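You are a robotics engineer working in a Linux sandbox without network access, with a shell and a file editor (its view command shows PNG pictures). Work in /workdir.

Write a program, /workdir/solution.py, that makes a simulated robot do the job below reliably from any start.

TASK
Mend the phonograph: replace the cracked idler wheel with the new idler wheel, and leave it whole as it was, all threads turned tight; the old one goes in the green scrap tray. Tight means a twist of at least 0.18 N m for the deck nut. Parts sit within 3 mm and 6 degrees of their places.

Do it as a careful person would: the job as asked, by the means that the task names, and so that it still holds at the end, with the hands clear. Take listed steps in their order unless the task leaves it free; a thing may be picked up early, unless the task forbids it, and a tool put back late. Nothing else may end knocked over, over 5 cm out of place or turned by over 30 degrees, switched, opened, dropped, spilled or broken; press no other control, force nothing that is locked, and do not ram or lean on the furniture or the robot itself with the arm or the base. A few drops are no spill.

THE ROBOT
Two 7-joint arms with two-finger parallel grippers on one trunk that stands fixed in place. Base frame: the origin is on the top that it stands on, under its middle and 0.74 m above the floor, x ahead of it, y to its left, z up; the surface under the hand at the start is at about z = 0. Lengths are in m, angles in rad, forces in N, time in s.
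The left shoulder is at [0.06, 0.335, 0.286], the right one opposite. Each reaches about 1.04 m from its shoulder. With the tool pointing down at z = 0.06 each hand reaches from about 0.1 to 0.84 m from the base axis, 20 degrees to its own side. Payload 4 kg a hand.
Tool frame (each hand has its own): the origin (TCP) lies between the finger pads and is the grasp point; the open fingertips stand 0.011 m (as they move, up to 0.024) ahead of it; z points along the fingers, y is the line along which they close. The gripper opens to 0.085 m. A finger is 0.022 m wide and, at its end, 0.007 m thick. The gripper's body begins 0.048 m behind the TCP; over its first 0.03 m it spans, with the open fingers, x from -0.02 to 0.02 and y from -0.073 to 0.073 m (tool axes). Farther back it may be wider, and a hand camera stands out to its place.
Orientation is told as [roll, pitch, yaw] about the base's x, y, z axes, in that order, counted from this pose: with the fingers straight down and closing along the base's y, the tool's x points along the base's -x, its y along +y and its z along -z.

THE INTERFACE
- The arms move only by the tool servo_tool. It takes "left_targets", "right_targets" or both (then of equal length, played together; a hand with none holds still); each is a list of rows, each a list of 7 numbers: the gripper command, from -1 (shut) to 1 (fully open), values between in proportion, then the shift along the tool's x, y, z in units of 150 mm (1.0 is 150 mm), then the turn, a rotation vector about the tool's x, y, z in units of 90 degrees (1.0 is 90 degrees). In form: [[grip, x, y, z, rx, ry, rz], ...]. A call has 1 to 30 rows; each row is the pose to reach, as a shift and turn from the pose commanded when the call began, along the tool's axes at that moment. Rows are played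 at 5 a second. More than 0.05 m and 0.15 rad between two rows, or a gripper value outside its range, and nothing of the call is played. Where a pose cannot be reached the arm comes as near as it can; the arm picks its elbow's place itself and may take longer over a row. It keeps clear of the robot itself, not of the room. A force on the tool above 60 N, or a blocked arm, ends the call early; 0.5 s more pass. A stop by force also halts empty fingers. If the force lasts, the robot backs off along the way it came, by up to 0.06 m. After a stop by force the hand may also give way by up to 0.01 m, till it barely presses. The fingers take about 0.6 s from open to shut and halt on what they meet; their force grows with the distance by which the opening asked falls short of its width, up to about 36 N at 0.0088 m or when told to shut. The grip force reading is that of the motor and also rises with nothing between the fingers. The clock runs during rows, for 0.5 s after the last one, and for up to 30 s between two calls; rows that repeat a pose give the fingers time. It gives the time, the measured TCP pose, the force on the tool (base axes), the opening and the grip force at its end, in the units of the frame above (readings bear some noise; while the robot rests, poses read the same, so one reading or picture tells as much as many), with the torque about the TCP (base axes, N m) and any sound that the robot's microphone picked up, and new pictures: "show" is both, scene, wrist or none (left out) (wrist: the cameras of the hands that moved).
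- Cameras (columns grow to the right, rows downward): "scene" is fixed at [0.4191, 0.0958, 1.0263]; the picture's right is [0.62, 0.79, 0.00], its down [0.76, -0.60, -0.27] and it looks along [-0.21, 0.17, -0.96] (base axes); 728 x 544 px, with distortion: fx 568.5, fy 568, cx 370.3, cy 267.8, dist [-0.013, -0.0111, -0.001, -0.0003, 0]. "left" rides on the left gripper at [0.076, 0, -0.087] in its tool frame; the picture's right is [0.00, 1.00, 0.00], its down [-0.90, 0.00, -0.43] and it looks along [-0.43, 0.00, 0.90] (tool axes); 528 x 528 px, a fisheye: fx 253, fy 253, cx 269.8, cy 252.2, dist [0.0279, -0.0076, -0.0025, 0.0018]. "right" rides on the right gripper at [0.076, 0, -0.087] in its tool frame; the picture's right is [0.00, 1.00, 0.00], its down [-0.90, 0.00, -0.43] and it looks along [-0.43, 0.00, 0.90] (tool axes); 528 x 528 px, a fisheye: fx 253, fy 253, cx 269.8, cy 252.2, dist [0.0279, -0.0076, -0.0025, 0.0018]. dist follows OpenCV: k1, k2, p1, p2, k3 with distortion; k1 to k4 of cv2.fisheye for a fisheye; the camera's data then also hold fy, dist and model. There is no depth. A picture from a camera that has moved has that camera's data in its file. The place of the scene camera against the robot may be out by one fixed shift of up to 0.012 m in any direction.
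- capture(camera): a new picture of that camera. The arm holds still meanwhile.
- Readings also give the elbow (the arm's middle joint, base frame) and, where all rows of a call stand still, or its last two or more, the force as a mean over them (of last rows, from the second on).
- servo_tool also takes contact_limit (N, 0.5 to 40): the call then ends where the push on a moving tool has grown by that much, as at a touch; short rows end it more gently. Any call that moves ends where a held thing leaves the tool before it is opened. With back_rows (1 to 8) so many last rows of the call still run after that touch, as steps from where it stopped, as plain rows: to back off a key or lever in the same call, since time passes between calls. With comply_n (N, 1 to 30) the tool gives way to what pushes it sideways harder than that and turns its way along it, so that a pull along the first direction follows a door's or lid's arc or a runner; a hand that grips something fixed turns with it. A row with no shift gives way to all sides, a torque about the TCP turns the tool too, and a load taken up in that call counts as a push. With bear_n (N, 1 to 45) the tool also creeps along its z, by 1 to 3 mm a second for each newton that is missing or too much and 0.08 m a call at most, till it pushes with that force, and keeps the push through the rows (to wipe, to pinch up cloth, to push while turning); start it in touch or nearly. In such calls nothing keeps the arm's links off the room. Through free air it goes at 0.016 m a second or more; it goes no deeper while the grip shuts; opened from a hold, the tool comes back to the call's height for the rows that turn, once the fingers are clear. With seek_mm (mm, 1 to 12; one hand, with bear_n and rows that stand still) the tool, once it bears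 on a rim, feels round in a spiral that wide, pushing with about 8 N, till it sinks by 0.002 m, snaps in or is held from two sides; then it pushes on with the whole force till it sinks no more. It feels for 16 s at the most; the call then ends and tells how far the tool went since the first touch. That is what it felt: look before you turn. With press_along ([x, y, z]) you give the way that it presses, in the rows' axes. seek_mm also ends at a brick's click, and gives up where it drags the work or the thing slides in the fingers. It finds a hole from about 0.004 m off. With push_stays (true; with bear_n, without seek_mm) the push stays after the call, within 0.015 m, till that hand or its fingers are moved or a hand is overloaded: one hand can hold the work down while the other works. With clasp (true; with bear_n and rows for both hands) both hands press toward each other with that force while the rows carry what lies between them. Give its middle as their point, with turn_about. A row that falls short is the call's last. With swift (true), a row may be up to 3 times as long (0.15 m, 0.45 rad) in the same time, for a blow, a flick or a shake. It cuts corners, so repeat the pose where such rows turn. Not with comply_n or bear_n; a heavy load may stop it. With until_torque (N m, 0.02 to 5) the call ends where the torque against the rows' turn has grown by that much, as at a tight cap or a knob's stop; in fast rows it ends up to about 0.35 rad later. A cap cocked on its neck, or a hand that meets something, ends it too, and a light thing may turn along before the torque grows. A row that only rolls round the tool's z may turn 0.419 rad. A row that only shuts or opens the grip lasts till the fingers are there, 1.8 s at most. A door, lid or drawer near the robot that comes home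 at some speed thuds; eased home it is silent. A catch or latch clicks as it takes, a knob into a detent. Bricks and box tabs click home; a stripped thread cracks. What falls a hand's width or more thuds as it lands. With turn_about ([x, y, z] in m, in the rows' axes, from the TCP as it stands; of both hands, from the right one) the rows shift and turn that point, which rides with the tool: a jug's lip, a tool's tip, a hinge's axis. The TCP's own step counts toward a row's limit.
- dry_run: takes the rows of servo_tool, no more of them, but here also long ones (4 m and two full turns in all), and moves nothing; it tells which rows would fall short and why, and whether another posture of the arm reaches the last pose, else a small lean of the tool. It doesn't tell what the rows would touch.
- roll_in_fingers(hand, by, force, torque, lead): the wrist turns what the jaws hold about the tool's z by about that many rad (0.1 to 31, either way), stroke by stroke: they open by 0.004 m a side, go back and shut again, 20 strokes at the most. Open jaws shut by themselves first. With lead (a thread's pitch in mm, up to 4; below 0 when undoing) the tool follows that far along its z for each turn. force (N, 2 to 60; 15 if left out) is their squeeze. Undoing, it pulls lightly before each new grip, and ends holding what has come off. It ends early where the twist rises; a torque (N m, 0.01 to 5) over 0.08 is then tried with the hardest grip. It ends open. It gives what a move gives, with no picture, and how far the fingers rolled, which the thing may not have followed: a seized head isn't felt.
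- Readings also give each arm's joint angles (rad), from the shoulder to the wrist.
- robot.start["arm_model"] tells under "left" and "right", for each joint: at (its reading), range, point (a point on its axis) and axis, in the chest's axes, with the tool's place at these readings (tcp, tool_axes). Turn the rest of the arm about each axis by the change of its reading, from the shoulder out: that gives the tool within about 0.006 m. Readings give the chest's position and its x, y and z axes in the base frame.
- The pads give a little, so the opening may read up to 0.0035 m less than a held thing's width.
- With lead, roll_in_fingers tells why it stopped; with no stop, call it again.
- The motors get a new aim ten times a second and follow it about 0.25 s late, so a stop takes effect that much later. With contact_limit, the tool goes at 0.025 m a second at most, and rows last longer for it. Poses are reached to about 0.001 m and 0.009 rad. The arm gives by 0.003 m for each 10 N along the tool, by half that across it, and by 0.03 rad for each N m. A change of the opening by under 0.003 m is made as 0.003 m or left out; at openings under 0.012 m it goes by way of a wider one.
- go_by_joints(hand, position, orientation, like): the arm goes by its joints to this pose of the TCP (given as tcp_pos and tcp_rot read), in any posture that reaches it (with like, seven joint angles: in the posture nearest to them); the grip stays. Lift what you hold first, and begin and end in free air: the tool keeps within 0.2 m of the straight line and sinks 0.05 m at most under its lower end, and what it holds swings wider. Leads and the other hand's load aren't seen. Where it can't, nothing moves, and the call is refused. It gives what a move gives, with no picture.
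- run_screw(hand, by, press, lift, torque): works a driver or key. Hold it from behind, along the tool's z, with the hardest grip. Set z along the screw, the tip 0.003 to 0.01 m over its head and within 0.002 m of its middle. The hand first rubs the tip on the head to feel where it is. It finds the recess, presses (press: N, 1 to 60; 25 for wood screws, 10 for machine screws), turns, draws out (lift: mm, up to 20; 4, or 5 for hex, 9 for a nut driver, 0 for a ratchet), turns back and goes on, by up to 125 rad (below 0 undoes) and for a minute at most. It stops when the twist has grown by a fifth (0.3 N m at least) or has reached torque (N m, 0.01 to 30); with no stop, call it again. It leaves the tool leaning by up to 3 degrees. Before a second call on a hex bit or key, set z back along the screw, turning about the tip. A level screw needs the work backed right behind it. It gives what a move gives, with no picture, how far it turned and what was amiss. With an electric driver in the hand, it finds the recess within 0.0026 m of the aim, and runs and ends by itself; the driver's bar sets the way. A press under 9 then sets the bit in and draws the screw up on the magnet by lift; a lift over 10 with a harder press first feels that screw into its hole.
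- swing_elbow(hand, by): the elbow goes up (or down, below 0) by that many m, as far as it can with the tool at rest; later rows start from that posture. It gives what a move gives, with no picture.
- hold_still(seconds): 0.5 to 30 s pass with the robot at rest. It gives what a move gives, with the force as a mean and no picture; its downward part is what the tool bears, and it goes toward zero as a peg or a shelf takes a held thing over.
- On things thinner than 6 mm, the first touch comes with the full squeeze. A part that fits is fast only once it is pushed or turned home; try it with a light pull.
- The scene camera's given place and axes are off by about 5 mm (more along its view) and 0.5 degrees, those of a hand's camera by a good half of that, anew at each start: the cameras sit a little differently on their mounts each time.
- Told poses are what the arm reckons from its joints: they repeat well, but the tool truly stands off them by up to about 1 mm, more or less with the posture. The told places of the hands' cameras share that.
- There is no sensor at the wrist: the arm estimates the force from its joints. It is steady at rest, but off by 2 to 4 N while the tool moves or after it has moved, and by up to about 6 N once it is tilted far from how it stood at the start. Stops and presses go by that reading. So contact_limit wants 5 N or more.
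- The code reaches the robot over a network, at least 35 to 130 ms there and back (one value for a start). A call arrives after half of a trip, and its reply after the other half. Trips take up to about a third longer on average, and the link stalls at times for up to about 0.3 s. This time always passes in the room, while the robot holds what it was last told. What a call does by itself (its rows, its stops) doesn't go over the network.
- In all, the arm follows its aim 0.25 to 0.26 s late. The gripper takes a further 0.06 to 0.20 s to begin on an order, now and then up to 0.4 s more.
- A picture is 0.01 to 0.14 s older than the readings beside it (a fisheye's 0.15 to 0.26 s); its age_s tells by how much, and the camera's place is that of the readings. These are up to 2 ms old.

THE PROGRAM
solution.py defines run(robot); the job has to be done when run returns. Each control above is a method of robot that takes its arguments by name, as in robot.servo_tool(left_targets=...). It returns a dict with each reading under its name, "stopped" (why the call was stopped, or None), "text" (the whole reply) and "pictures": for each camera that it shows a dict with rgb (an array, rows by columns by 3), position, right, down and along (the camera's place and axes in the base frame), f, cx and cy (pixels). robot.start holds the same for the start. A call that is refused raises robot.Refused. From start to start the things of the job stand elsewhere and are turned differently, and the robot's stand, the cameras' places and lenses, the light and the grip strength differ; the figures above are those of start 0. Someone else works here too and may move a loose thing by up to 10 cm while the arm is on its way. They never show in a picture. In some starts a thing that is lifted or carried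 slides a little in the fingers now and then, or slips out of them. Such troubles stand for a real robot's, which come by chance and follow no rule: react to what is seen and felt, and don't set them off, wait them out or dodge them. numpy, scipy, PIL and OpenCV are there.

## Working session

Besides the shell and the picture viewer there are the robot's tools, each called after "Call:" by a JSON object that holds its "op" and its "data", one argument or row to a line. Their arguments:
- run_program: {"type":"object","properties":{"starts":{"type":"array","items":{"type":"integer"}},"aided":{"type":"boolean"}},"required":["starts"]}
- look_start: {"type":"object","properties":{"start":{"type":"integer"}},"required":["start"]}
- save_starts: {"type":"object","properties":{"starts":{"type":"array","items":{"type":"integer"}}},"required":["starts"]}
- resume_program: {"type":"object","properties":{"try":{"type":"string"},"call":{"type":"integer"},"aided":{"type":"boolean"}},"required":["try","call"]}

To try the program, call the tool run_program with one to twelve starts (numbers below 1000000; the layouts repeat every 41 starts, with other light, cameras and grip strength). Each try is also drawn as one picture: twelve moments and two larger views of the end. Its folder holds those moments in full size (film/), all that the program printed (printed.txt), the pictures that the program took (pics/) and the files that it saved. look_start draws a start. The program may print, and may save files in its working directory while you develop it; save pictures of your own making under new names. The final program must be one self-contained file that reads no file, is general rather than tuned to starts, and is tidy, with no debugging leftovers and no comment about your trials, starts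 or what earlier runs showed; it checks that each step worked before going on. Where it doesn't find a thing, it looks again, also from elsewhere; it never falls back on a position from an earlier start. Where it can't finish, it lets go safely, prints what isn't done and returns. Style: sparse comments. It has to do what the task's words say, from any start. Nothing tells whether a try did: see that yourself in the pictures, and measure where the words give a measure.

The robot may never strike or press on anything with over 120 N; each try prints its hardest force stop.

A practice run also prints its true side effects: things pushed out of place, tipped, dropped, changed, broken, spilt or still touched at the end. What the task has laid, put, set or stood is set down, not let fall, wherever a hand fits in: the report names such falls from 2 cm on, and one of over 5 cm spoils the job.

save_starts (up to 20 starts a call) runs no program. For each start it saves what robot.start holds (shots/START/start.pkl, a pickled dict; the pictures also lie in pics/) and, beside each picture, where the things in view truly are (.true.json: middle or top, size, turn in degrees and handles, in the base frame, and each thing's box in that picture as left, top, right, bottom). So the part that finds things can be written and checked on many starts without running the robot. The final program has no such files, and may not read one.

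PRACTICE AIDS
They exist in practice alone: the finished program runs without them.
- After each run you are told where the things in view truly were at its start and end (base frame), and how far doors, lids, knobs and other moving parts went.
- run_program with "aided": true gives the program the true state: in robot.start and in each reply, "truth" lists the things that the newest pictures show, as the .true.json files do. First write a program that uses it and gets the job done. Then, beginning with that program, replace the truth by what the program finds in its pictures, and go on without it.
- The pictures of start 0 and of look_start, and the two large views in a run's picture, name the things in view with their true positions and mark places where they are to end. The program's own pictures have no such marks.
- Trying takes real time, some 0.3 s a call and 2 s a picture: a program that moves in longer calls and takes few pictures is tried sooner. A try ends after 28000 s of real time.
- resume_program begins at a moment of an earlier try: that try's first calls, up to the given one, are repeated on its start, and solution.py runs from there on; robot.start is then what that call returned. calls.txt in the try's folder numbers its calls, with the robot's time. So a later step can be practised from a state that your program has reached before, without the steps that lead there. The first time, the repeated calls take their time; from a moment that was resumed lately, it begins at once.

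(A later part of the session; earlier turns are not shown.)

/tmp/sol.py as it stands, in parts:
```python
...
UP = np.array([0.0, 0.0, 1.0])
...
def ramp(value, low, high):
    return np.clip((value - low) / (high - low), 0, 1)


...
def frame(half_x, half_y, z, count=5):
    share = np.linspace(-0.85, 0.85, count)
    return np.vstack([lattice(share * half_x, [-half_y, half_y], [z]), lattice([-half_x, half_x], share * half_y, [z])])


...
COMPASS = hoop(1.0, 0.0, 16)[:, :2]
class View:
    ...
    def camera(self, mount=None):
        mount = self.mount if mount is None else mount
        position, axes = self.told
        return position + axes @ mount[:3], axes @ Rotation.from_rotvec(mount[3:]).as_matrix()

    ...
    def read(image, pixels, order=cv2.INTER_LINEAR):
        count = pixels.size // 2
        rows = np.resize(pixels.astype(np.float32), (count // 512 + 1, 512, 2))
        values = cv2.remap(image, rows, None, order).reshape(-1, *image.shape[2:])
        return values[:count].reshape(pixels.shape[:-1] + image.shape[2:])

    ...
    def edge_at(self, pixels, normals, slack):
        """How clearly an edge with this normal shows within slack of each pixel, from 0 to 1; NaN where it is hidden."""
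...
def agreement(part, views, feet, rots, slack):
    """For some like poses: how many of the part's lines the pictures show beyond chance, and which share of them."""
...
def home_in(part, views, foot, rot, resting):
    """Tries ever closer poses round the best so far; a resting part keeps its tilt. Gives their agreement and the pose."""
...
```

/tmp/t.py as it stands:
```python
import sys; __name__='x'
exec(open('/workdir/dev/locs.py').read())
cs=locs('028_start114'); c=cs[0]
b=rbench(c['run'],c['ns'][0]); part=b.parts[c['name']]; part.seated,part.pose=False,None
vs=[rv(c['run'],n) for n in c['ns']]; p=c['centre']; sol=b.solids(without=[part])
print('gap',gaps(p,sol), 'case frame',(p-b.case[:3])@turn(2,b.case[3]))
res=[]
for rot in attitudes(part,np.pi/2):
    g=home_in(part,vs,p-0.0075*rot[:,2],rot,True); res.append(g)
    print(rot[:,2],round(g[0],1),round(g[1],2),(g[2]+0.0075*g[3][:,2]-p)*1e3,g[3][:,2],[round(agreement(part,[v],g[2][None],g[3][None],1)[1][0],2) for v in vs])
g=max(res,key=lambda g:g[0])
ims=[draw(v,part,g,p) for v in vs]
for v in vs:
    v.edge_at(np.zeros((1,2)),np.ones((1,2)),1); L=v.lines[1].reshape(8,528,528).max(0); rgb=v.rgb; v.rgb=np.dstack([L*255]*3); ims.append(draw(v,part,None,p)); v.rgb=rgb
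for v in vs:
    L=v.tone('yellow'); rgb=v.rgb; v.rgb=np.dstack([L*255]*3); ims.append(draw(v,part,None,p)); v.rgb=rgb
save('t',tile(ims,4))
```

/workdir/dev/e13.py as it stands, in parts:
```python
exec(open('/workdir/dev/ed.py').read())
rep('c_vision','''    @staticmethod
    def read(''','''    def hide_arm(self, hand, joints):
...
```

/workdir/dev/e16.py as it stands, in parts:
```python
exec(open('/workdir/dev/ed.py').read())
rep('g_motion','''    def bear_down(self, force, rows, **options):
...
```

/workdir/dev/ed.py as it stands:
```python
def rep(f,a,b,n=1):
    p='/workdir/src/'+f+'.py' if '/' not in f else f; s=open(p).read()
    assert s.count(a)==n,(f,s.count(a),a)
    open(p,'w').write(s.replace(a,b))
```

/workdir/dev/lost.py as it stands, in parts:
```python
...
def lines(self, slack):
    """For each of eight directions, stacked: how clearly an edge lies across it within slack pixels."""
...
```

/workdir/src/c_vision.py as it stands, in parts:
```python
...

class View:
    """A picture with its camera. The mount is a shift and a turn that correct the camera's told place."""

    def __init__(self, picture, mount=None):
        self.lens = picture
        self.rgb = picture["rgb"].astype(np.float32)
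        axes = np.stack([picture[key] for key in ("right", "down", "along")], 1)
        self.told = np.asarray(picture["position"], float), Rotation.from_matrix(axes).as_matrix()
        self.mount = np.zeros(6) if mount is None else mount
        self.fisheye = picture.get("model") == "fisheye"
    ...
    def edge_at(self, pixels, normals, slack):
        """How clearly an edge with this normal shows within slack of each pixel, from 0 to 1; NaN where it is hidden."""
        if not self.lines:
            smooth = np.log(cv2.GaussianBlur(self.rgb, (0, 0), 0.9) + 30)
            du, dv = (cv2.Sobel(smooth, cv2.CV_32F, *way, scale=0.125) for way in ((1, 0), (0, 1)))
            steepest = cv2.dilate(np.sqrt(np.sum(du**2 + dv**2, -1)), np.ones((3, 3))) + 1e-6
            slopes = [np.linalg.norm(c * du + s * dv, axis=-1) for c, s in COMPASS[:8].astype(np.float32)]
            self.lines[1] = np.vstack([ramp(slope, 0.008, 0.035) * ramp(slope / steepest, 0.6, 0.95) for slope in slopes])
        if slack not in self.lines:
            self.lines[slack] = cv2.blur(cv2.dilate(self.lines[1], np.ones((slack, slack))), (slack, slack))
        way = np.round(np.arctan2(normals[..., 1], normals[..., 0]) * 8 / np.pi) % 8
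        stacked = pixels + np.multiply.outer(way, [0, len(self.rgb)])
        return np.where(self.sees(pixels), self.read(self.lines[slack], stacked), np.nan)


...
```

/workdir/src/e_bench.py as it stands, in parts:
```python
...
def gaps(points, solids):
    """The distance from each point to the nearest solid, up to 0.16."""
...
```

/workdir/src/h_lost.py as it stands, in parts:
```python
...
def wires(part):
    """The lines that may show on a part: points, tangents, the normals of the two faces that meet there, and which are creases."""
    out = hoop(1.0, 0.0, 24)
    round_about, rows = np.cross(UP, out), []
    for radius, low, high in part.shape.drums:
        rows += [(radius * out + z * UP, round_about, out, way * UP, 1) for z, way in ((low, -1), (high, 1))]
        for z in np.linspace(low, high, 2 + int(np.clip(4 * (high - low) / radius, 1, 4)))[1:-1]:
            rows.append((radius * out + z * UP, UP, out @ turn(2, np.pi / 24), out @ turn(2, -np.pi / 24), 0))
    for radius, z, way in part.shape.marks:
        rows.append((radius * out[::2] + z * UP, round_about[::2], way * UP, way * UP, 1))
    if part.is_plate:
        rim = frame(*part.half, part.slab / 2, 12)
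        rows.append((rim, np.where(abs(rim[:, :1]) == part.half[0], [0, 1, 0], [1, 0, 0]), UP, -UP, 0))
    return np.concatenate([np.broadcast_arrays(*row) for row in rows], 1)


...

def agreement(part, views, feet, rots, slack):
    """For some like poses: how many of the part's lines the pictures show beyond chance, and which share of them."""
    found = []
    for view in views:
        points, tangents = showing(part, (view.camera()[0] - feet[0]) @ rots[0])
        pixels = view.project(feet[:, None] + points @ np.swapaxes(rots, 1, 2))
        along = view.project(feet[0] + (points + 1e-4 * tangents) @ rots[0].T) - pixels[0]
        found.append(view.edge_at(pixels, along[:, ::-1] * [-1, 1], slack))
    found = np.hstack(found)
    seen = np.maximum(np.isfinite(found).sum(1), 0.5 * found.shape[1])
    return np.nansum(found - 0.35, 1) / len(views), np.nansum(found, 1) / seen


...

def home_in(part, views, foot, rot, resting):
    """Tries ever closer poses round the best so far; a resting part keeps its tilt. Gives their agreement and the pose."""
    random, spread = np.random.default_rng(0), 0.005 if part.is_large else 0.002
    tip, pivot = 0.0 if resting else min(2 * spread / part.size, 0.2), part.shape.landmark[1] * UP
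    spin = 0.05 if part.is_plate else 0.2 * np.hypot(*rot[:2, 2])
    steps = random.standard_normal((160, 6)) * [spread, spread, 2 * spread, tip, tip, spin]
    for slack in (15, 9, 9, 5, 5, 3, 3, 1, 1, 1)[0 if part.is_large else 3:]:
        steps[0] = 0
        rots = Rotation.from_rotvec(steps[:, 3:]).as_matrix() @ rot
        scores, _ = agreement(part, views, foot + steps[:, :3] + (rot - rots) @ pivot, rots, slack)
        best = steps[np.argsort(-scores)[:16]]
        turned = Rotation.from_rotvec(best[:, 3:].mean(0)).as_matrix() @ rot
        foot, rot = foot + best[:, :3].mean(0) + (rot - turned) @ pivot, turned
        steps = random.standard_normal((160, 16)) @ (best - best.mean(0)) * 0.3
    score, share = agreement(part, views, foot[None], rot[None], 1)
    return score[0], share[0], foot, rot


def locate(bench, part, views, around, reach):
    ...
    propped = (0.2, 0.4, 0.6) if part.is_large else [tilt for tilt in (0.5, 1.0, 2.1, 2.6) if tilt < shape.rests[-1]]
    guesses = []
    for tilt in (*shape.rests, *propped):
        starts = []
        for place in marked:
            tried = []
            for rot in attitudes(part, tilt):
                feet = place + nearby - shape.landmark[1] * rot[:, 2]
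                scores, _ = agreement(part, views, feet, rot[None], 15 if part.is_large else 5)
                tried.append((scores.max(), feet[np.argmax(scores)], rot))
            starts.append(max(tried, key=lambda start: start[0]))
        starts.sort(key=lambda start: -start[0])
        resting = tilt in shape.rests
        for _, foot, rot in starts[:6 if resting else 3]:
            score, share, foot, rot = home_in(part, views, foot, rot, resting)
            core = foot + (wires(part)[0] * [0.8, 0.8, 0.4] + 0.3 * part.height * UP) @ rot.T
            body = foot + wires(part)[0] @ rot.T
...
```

View /workdir/pics/t.png

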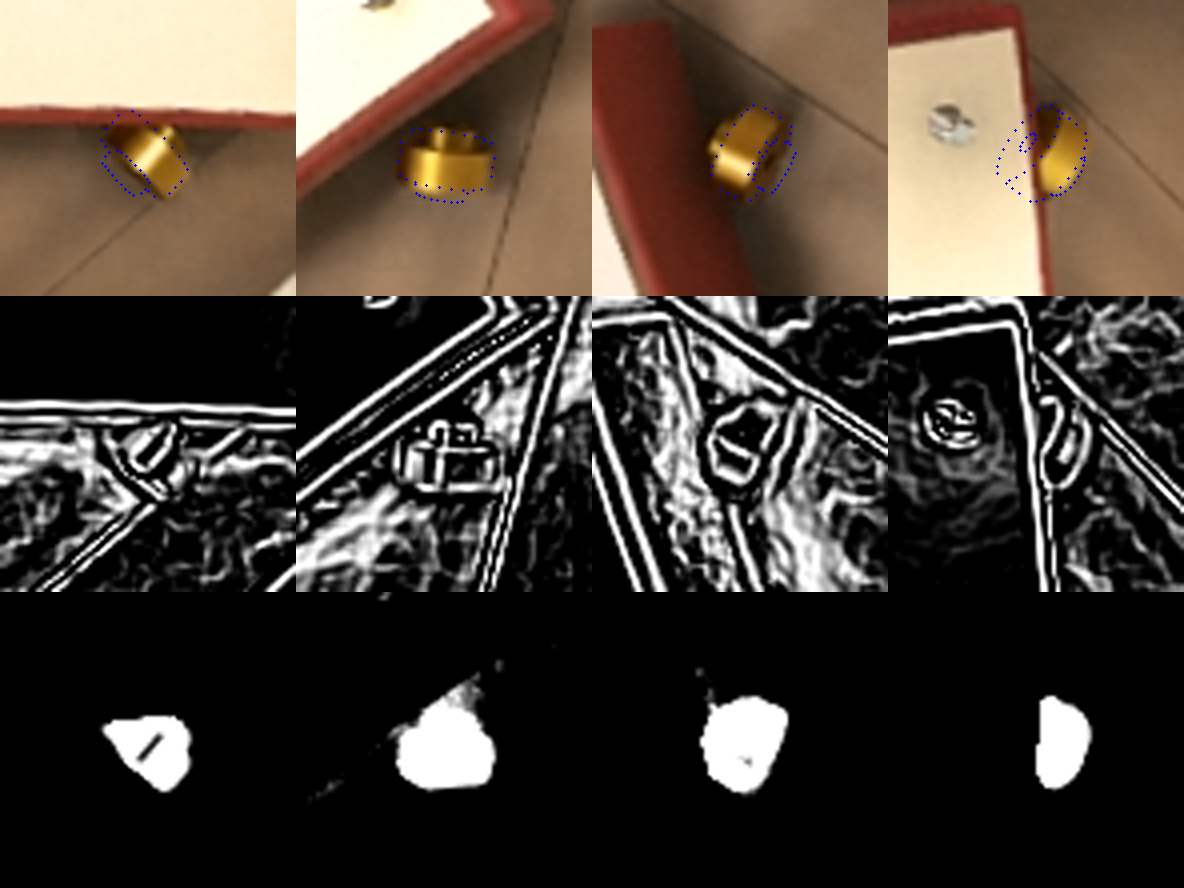

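```bash
cd /workdir; cat > /tmp/e7.py <<'EOF'
exec(open('/workdir/dev/ed.py').read())
rep('c_vision','''            du, dv = (cv2.Sobel(smooth, cv2.CV_32F, *way, scale=0.125) for way in ((1, 0), (0, 1)))
            steepest = cv2.dilate(np.sqrt(np.sum(du**2 + dv**2, -1)), np.ones((3, 3))) + 1e-6
            slopes = [np.linalg.norm(c * du + s * dv, axis=-1) for c, s in COMPASS[:8].astype(np.float32)]
            self.lines[1] = np.vstack([ramp(slope, 0.008, 0.035) * ramp(slope / steepest, 0.6, 0.95) for slope in slopes])
''','''            self.lines[1] = np.maximum(ridges(smooth), ridges(smooth - smooth.mean(-1, keepdims=True)))
''')
rep('c_vision','''class View:
''','''def ridges(image):
    """For eight directions, one below the other: how clearly each pixel lies on an edge across that direction."""
    du, dv = (cv2.Sobel(image, cv2.CV_32F, *way, scale=0.125) for way in ((1, 0), (0, 1)))
    steepest = cv2.dilate(np.sqrt(np.sum(du**2 + dv**2, -1)), np.ones((3, 3))) + 1e-6
    slopes = [np.linalg.norm(c * du + s * dv, axis=-1) for c, s in COMPASS[:8].astype(np.float32)]
    return np.vstack([ramp(slope, 0.008, 0.035) * ramp(slope / steepest, 0.6, 0.95) for slope in slopes])


class View:
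''')
rep('h_lost','''        rim = frame(*part.half, part.slab / 2, 12)
        rows.append((rim, np.where(abs(rim[:, :1]) == part.half[0], [0, 1, 0], [1, 0, 0]), UP, -UP, 0))
    return np.concatenate([np.broadcast_arrays(*row) for row in rows], 1)
''','''        for z, way in ((0.0, -1), (part.slab, 1)):
            rim = frame(*part.half, z, 24)
            out = np.sign(rim) * (abs(rim) == [*part.half, 1])
            rows.append((rim, np.cross(UP, out), out, way * UP, 0))
    return np.concatenate([np.broadcast_arrays(*row) for row in rows], 1)


def hidden(view, points, solids):
    rays = view.camera()[0] - points
    rays /= np.linalg.norm(rays, axis=-1, keepdims=True)
    return (gaps(points + np.multiply.outer([0.008, 0.017, 0.028, 0.04, 0.052], rays), solids) < -0.001).any(0)
''')
rep('h_lost','def agreement(part, views, feet, rots, slack):','def agreement(part, views, solids, feet, rots, slack):')
rep('h_lost','''        found.append(view.edge_at(pixels, along[:, ::-1] * [-1, 1], slack))
''','''        found.append(view.edge_at(pixels, along[:, ::-1] * [-1, 1], slack))
        found[-1][:, hidden(view, feet[0] + points @ rots[0].T, solids)] = np.nan
''')
rep('h_lost','def home_in(part, views, foot, rot, resting):','def home_in(part, views, solids, foot, rot, resting):')
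rep('h_lost','agreement(part, views, foot + steps','agreement(part, views, solids, foot + steps')
rep('h_lost','agreement(part, views, foot[None]','agreement(part, views, solids, foot[None]')
rep('h_lost','agreement(part, views, feet, rot[None]','agreement(part, views, solids, feet, rot[None]')
rep('h_lost','home_in(part, views, foot, rot, resting)\n            core','home_in(part, views, solids, foot, rot, resting)\n            core')
EOF
python /tmp/e7.py; sed -i 's/home_in(part,vs,/home_in(part,vs,sol,/; s/agreement(part,\[v\],/agreement(part,[v],sol,/; s/round(agreement(\(.*\))\[1\]\[0\],2)/float(round(agreement(\1)[1][0],2))/' /tmp/t.py; python /tmp/t.py;  OMP_NUM_THREADS=1 python dev/locs.py '028_*' | sort -n
```

```text
gap 0.014327824229860446 case frame [-0.07  0.11  0.01]
[ 0. -1.  0.] -1.9 0.31 [ 0.98 -2.19  1.29] [ 0.29 -0.96  0.  ] [0.29, 0.38, 0.36, 0.19]
[ 0.46 -0.89  0.  ] -1.9 0.31 [ 2.11 -1.71  6.08] [ 0.61 -0.79  0.  ] [0.31, 0.31, 0.41, 0.18]
[ 0.82 -0.57 -0.  ] -0.2 0.35 [-2.88  0.97  0.6 ] [ 0.97 -0.25 -0.  ] [0.25, 0.46, 0.34, 0.4]
[ 0.99 -0.12  0.  ] 4.3 0.46 [-4.84 -0.47 -1.64] [1.   0.09 0.  ] [0.34, 0.43, 0.44, 0.59]
[0.94 0.35 0.  ] 4.1 0.44 [-4.35 -0.89 -0.28] [0.99 0.16 0.  ] [0.24, 0.37, 0.48, 0.61]
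[0.66 0.75 0.  ] 1.2 0.38 [-3.24 -1.67  0.74] [0.87 0.49 0.  ] [0.23, 0.36, 0.39, 0.52]
[0.24 0.97 0.  ] -3.0 0.29 [ 0.95 -1.76  4.22] [0.33 0.95 0.  ] [0.33, 0.27, 0.25, 0.33]
[-0.24  0.97  0.  ] -1.2 0.33 [-1.37 -3.72 -1.39] [0. 1. 0.] [0.36, 0.29, 0.29, 0.4]
[-0.66  0.75  0.  ] -1.3 0.32 [-0.74 -1.22  0.23] [-0.96  0.27  0.  ] [0.31, 0.29, 0.45, 0.27]
[-0.94  0.35  0.  ] 5.8 0.49 [-0.24 -0.34 -0.4 ] [-1.  -0.1  0. ] [0.4, 0.46, 0.64, 0.44]
[-0.99 -0.12  0.  ] 6.5 0.5 [-0.7  -0.25 -0.29] [-0.99 -0.16  0.  ] [0.36, 0.58, 0.61, 0.42]
[-0.82 -0.57  0.  ] 6.6 0.5 [-0.55 -0.1  -0.72] [-0.98 -0.18  0.  ] [0.38, 0.52, 0.58, 0.5]
[-0.46 -0.89  0.  ] -0.8 0.33 [-0.09  1.95 -1.11] [-0.69 -0.73  0.  ] [0.19, 0.22, 0.41, 0.36]
0 28_112 adaptor ring R0.2 tilt  -1 sus [] t 3 BAD  | 15.8 0.69 t0 efar | 11.8 0.65 t9 efar | 5.5 0.54 t25 efar
1 28_112 adaptor ring R0.04 tilt  -1 sus [] t 3 BAD  | 15.8 0.68 t0 efar | 13.5 0.70 t3 efar | 5.2 0.55 t13 efar
2 28_112 platter      R0.2 tilt  23 sus [0] t 6 ok   | 18.8 0.60 t23 e[2, 1, -1] | 18.7 0.60 t23 e[2, 1, 0] | 13.6 0.54 t20 e[3, 1, -1]
3 28_112 platter      R0.04 tilt  23 sus [0, 1, 3, 5, 8] t 4 ok   | 20.2 0.63 t23 e[2, 1, -1] | 19.3 0.62 t23 e[2, 1, -1] | 19.3 0.62 t23 e[2, 1, 0]
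4 28_112 platter      R0.2 tilt   0 sus [0] t 4 ok   | 30.8 0.69 t0 e[1, 2, 0] | 24.9 0.70 t0 e[1, 2, 0] | 23.7 0.68 t1 e[2, 2, 0]
5 28_112 platter      R0.04 tilt   0 sus [0, 1, 3, 5, 8] t 3 ok   | 29.9 0.67 t0 e[1, 2, 0] | 29.8 0.67 t0 e[1, 2, 0] | 29.8 0.67 t0 e[1, 2, 0]
6 28_112 deck plate   R0.2 tilt   3 sus [0] t 30 ok   | 28.1 0.68 t3 e[2, 0, 1] | 15.9 0.56 t3 e[2, 0, 1] | 1.0 0.36 t0 e[2, 0, 0]
7 28_112 deck plate   R0.04 tilt   3 sus [0] t 23 ok   | 28.3 0.64 t3 e[2, 0, 1] | 8.9 0.44 t6 e[2, -1, 0] | 4.6 0.39 t6 e[0, -3, 1]
8 28_112 deck plate   R0.2 tilt   0 sus [1] t 16 ok   | 57.9 0.77 t0 e[2, 2, 2] | 36.6 0.67 t1 e[2, 3, 1] | -0.0 0.26 t21 efar
9 28_112 deck plate   R0.04 tilt   0 sus [0, 1] t 12 ok   | 58.8 0.77 t0 e[2, 2, 2] | 58.5 0.77 t0 e[2, 1, 2] | 57.4 0.77 t0 e[2, 2, 2]
10 28_113 front nut    R0.2 tilt   0 sus [0] t 5 ok   | 18.8 0.74 t0 e[0, 1, -1] | 14.2 0.70 t4 e[0, 0, 0] | 10.8 0.62 t20 e[-2, 2, 0]
11 28_113 front nut    R0.04 tilt   0 sus [0, 1, 4, 5, 8] t 5 ok   | 15.9 0.68 t0 e[0, 0, 0] | 13.4 0.69 t4 e[0, 1, 0] | 10.5 0.57 t0 e[0, 1, -1]
12 28_114 rear nut     R0.2 tilt  90 sus [1] t 5 NONE | 3.8 0.44 t90 e[-1, -1, 3] | 3.7 0.45 t90 e[-5, -1, -2] | 1.3 0.37 t153 e[0, 0, 7]
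13 28_114 rear nut     R0.2 tilt  90 sus [] t 5 none | 3.6 0.42 t0 efar | 1.2 0.39 t57 efar | 0.2 0.37 t15 efar
14 28_114 rear nut     R0.2 tilt  90 sus [] t 4 none | 0.8 0.44 t141 efar | 0.4 0.42 t155 efar | 0.2 0.42 t49 efar
15 28_114 rear nut     R0.2 tilt  90 sus [] t 5 none | 2.3 0.46 t55 efar | 1.7 0.42 t50 efar | 0.0 0.63 t0 efar
16 28_114 rear nut     R0.2 tilt  90 sus [] t 4 none | 0.4 0.38 t180 efar | 0.3 0.36 t152 efar | 0.0 0.37 t0 efar
17 28_114 rear nut     R0.2 tilt  90 sus [0, 2, 8] t 5 near | 7.5 0.46 t90 e[-4, -2, 3] | 7.0 0.45 t90 e[-4, -3, 3] | 6.3 0.44 t130 e[0, -3, 1]
18 28_114 rear nut     R0.2 tilt  90 sus [0, 3, 6] t 4 none | 3.0 0.43 t35 e[-4, 2, -4] | 2.6 0.41 t40 e[-3, 1, -2] | 1.7 0.39 t33 e[-2, 1, -3]
19 28_115 spindle cap  R0.2 tilt   0 sus [0] t 5 ok   | 16.8 0.82 t0 e[0, 0, -2] | 14.4 0.68 t180 e[0, 0, -5] | 11.8 0.82 t2 e[0, 0, -2]
20 28_115 spindle cap  R0.04 tilt   0 sus [0, 1, 3, 4, 8] t 4 ok   | 17.4 0.79 t0 e[1, 0, -1] | 14.2 0.71 t0 e[1, -1, -1] | 14.0 0.80 t1 e[1, 0, -1]
21 28_115 keeper cap   R0.2 tilt   0 sus [1] t 5 ok   | 8.2 0.60 t0 e[0, 0, 0] | 6.7 0.60 t5 e[0, 0, 0] | 4.2 0.44 t180 e[0, 0, 0]
22 28_115 keeper cap   R0.04 tilt   0 sus [0, 7] t 4 ok   | 10.0 0.66 t0 e[0, 0, 0] | 8.1 0.66 t3 e[0, 0, 0] | 6.1 0.49 t180 e[0, 0, 0]
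23 28_115 rear nut     R0.2 tilt   0 sus [0, 1, 3, 5, 6, 8] t 4 ok   | 20.5 0.76 t0 e[0, -1, -1] | 20.4 0.76 t0 e[0, -1, -1] | 16.9 0.77 t4 e[0, 0, -1]
24 28_115 rear nut     R0.04 tilt   0 sus [0, 1, 2, 3, 4, 7] t 4 ok   | 19.2 0.71 t0 e[0, -1, -1] | 16.0 0.65 t0 e[0, 0, -1] | 15.9 0.72 t3 e[0, -1, -1]
```

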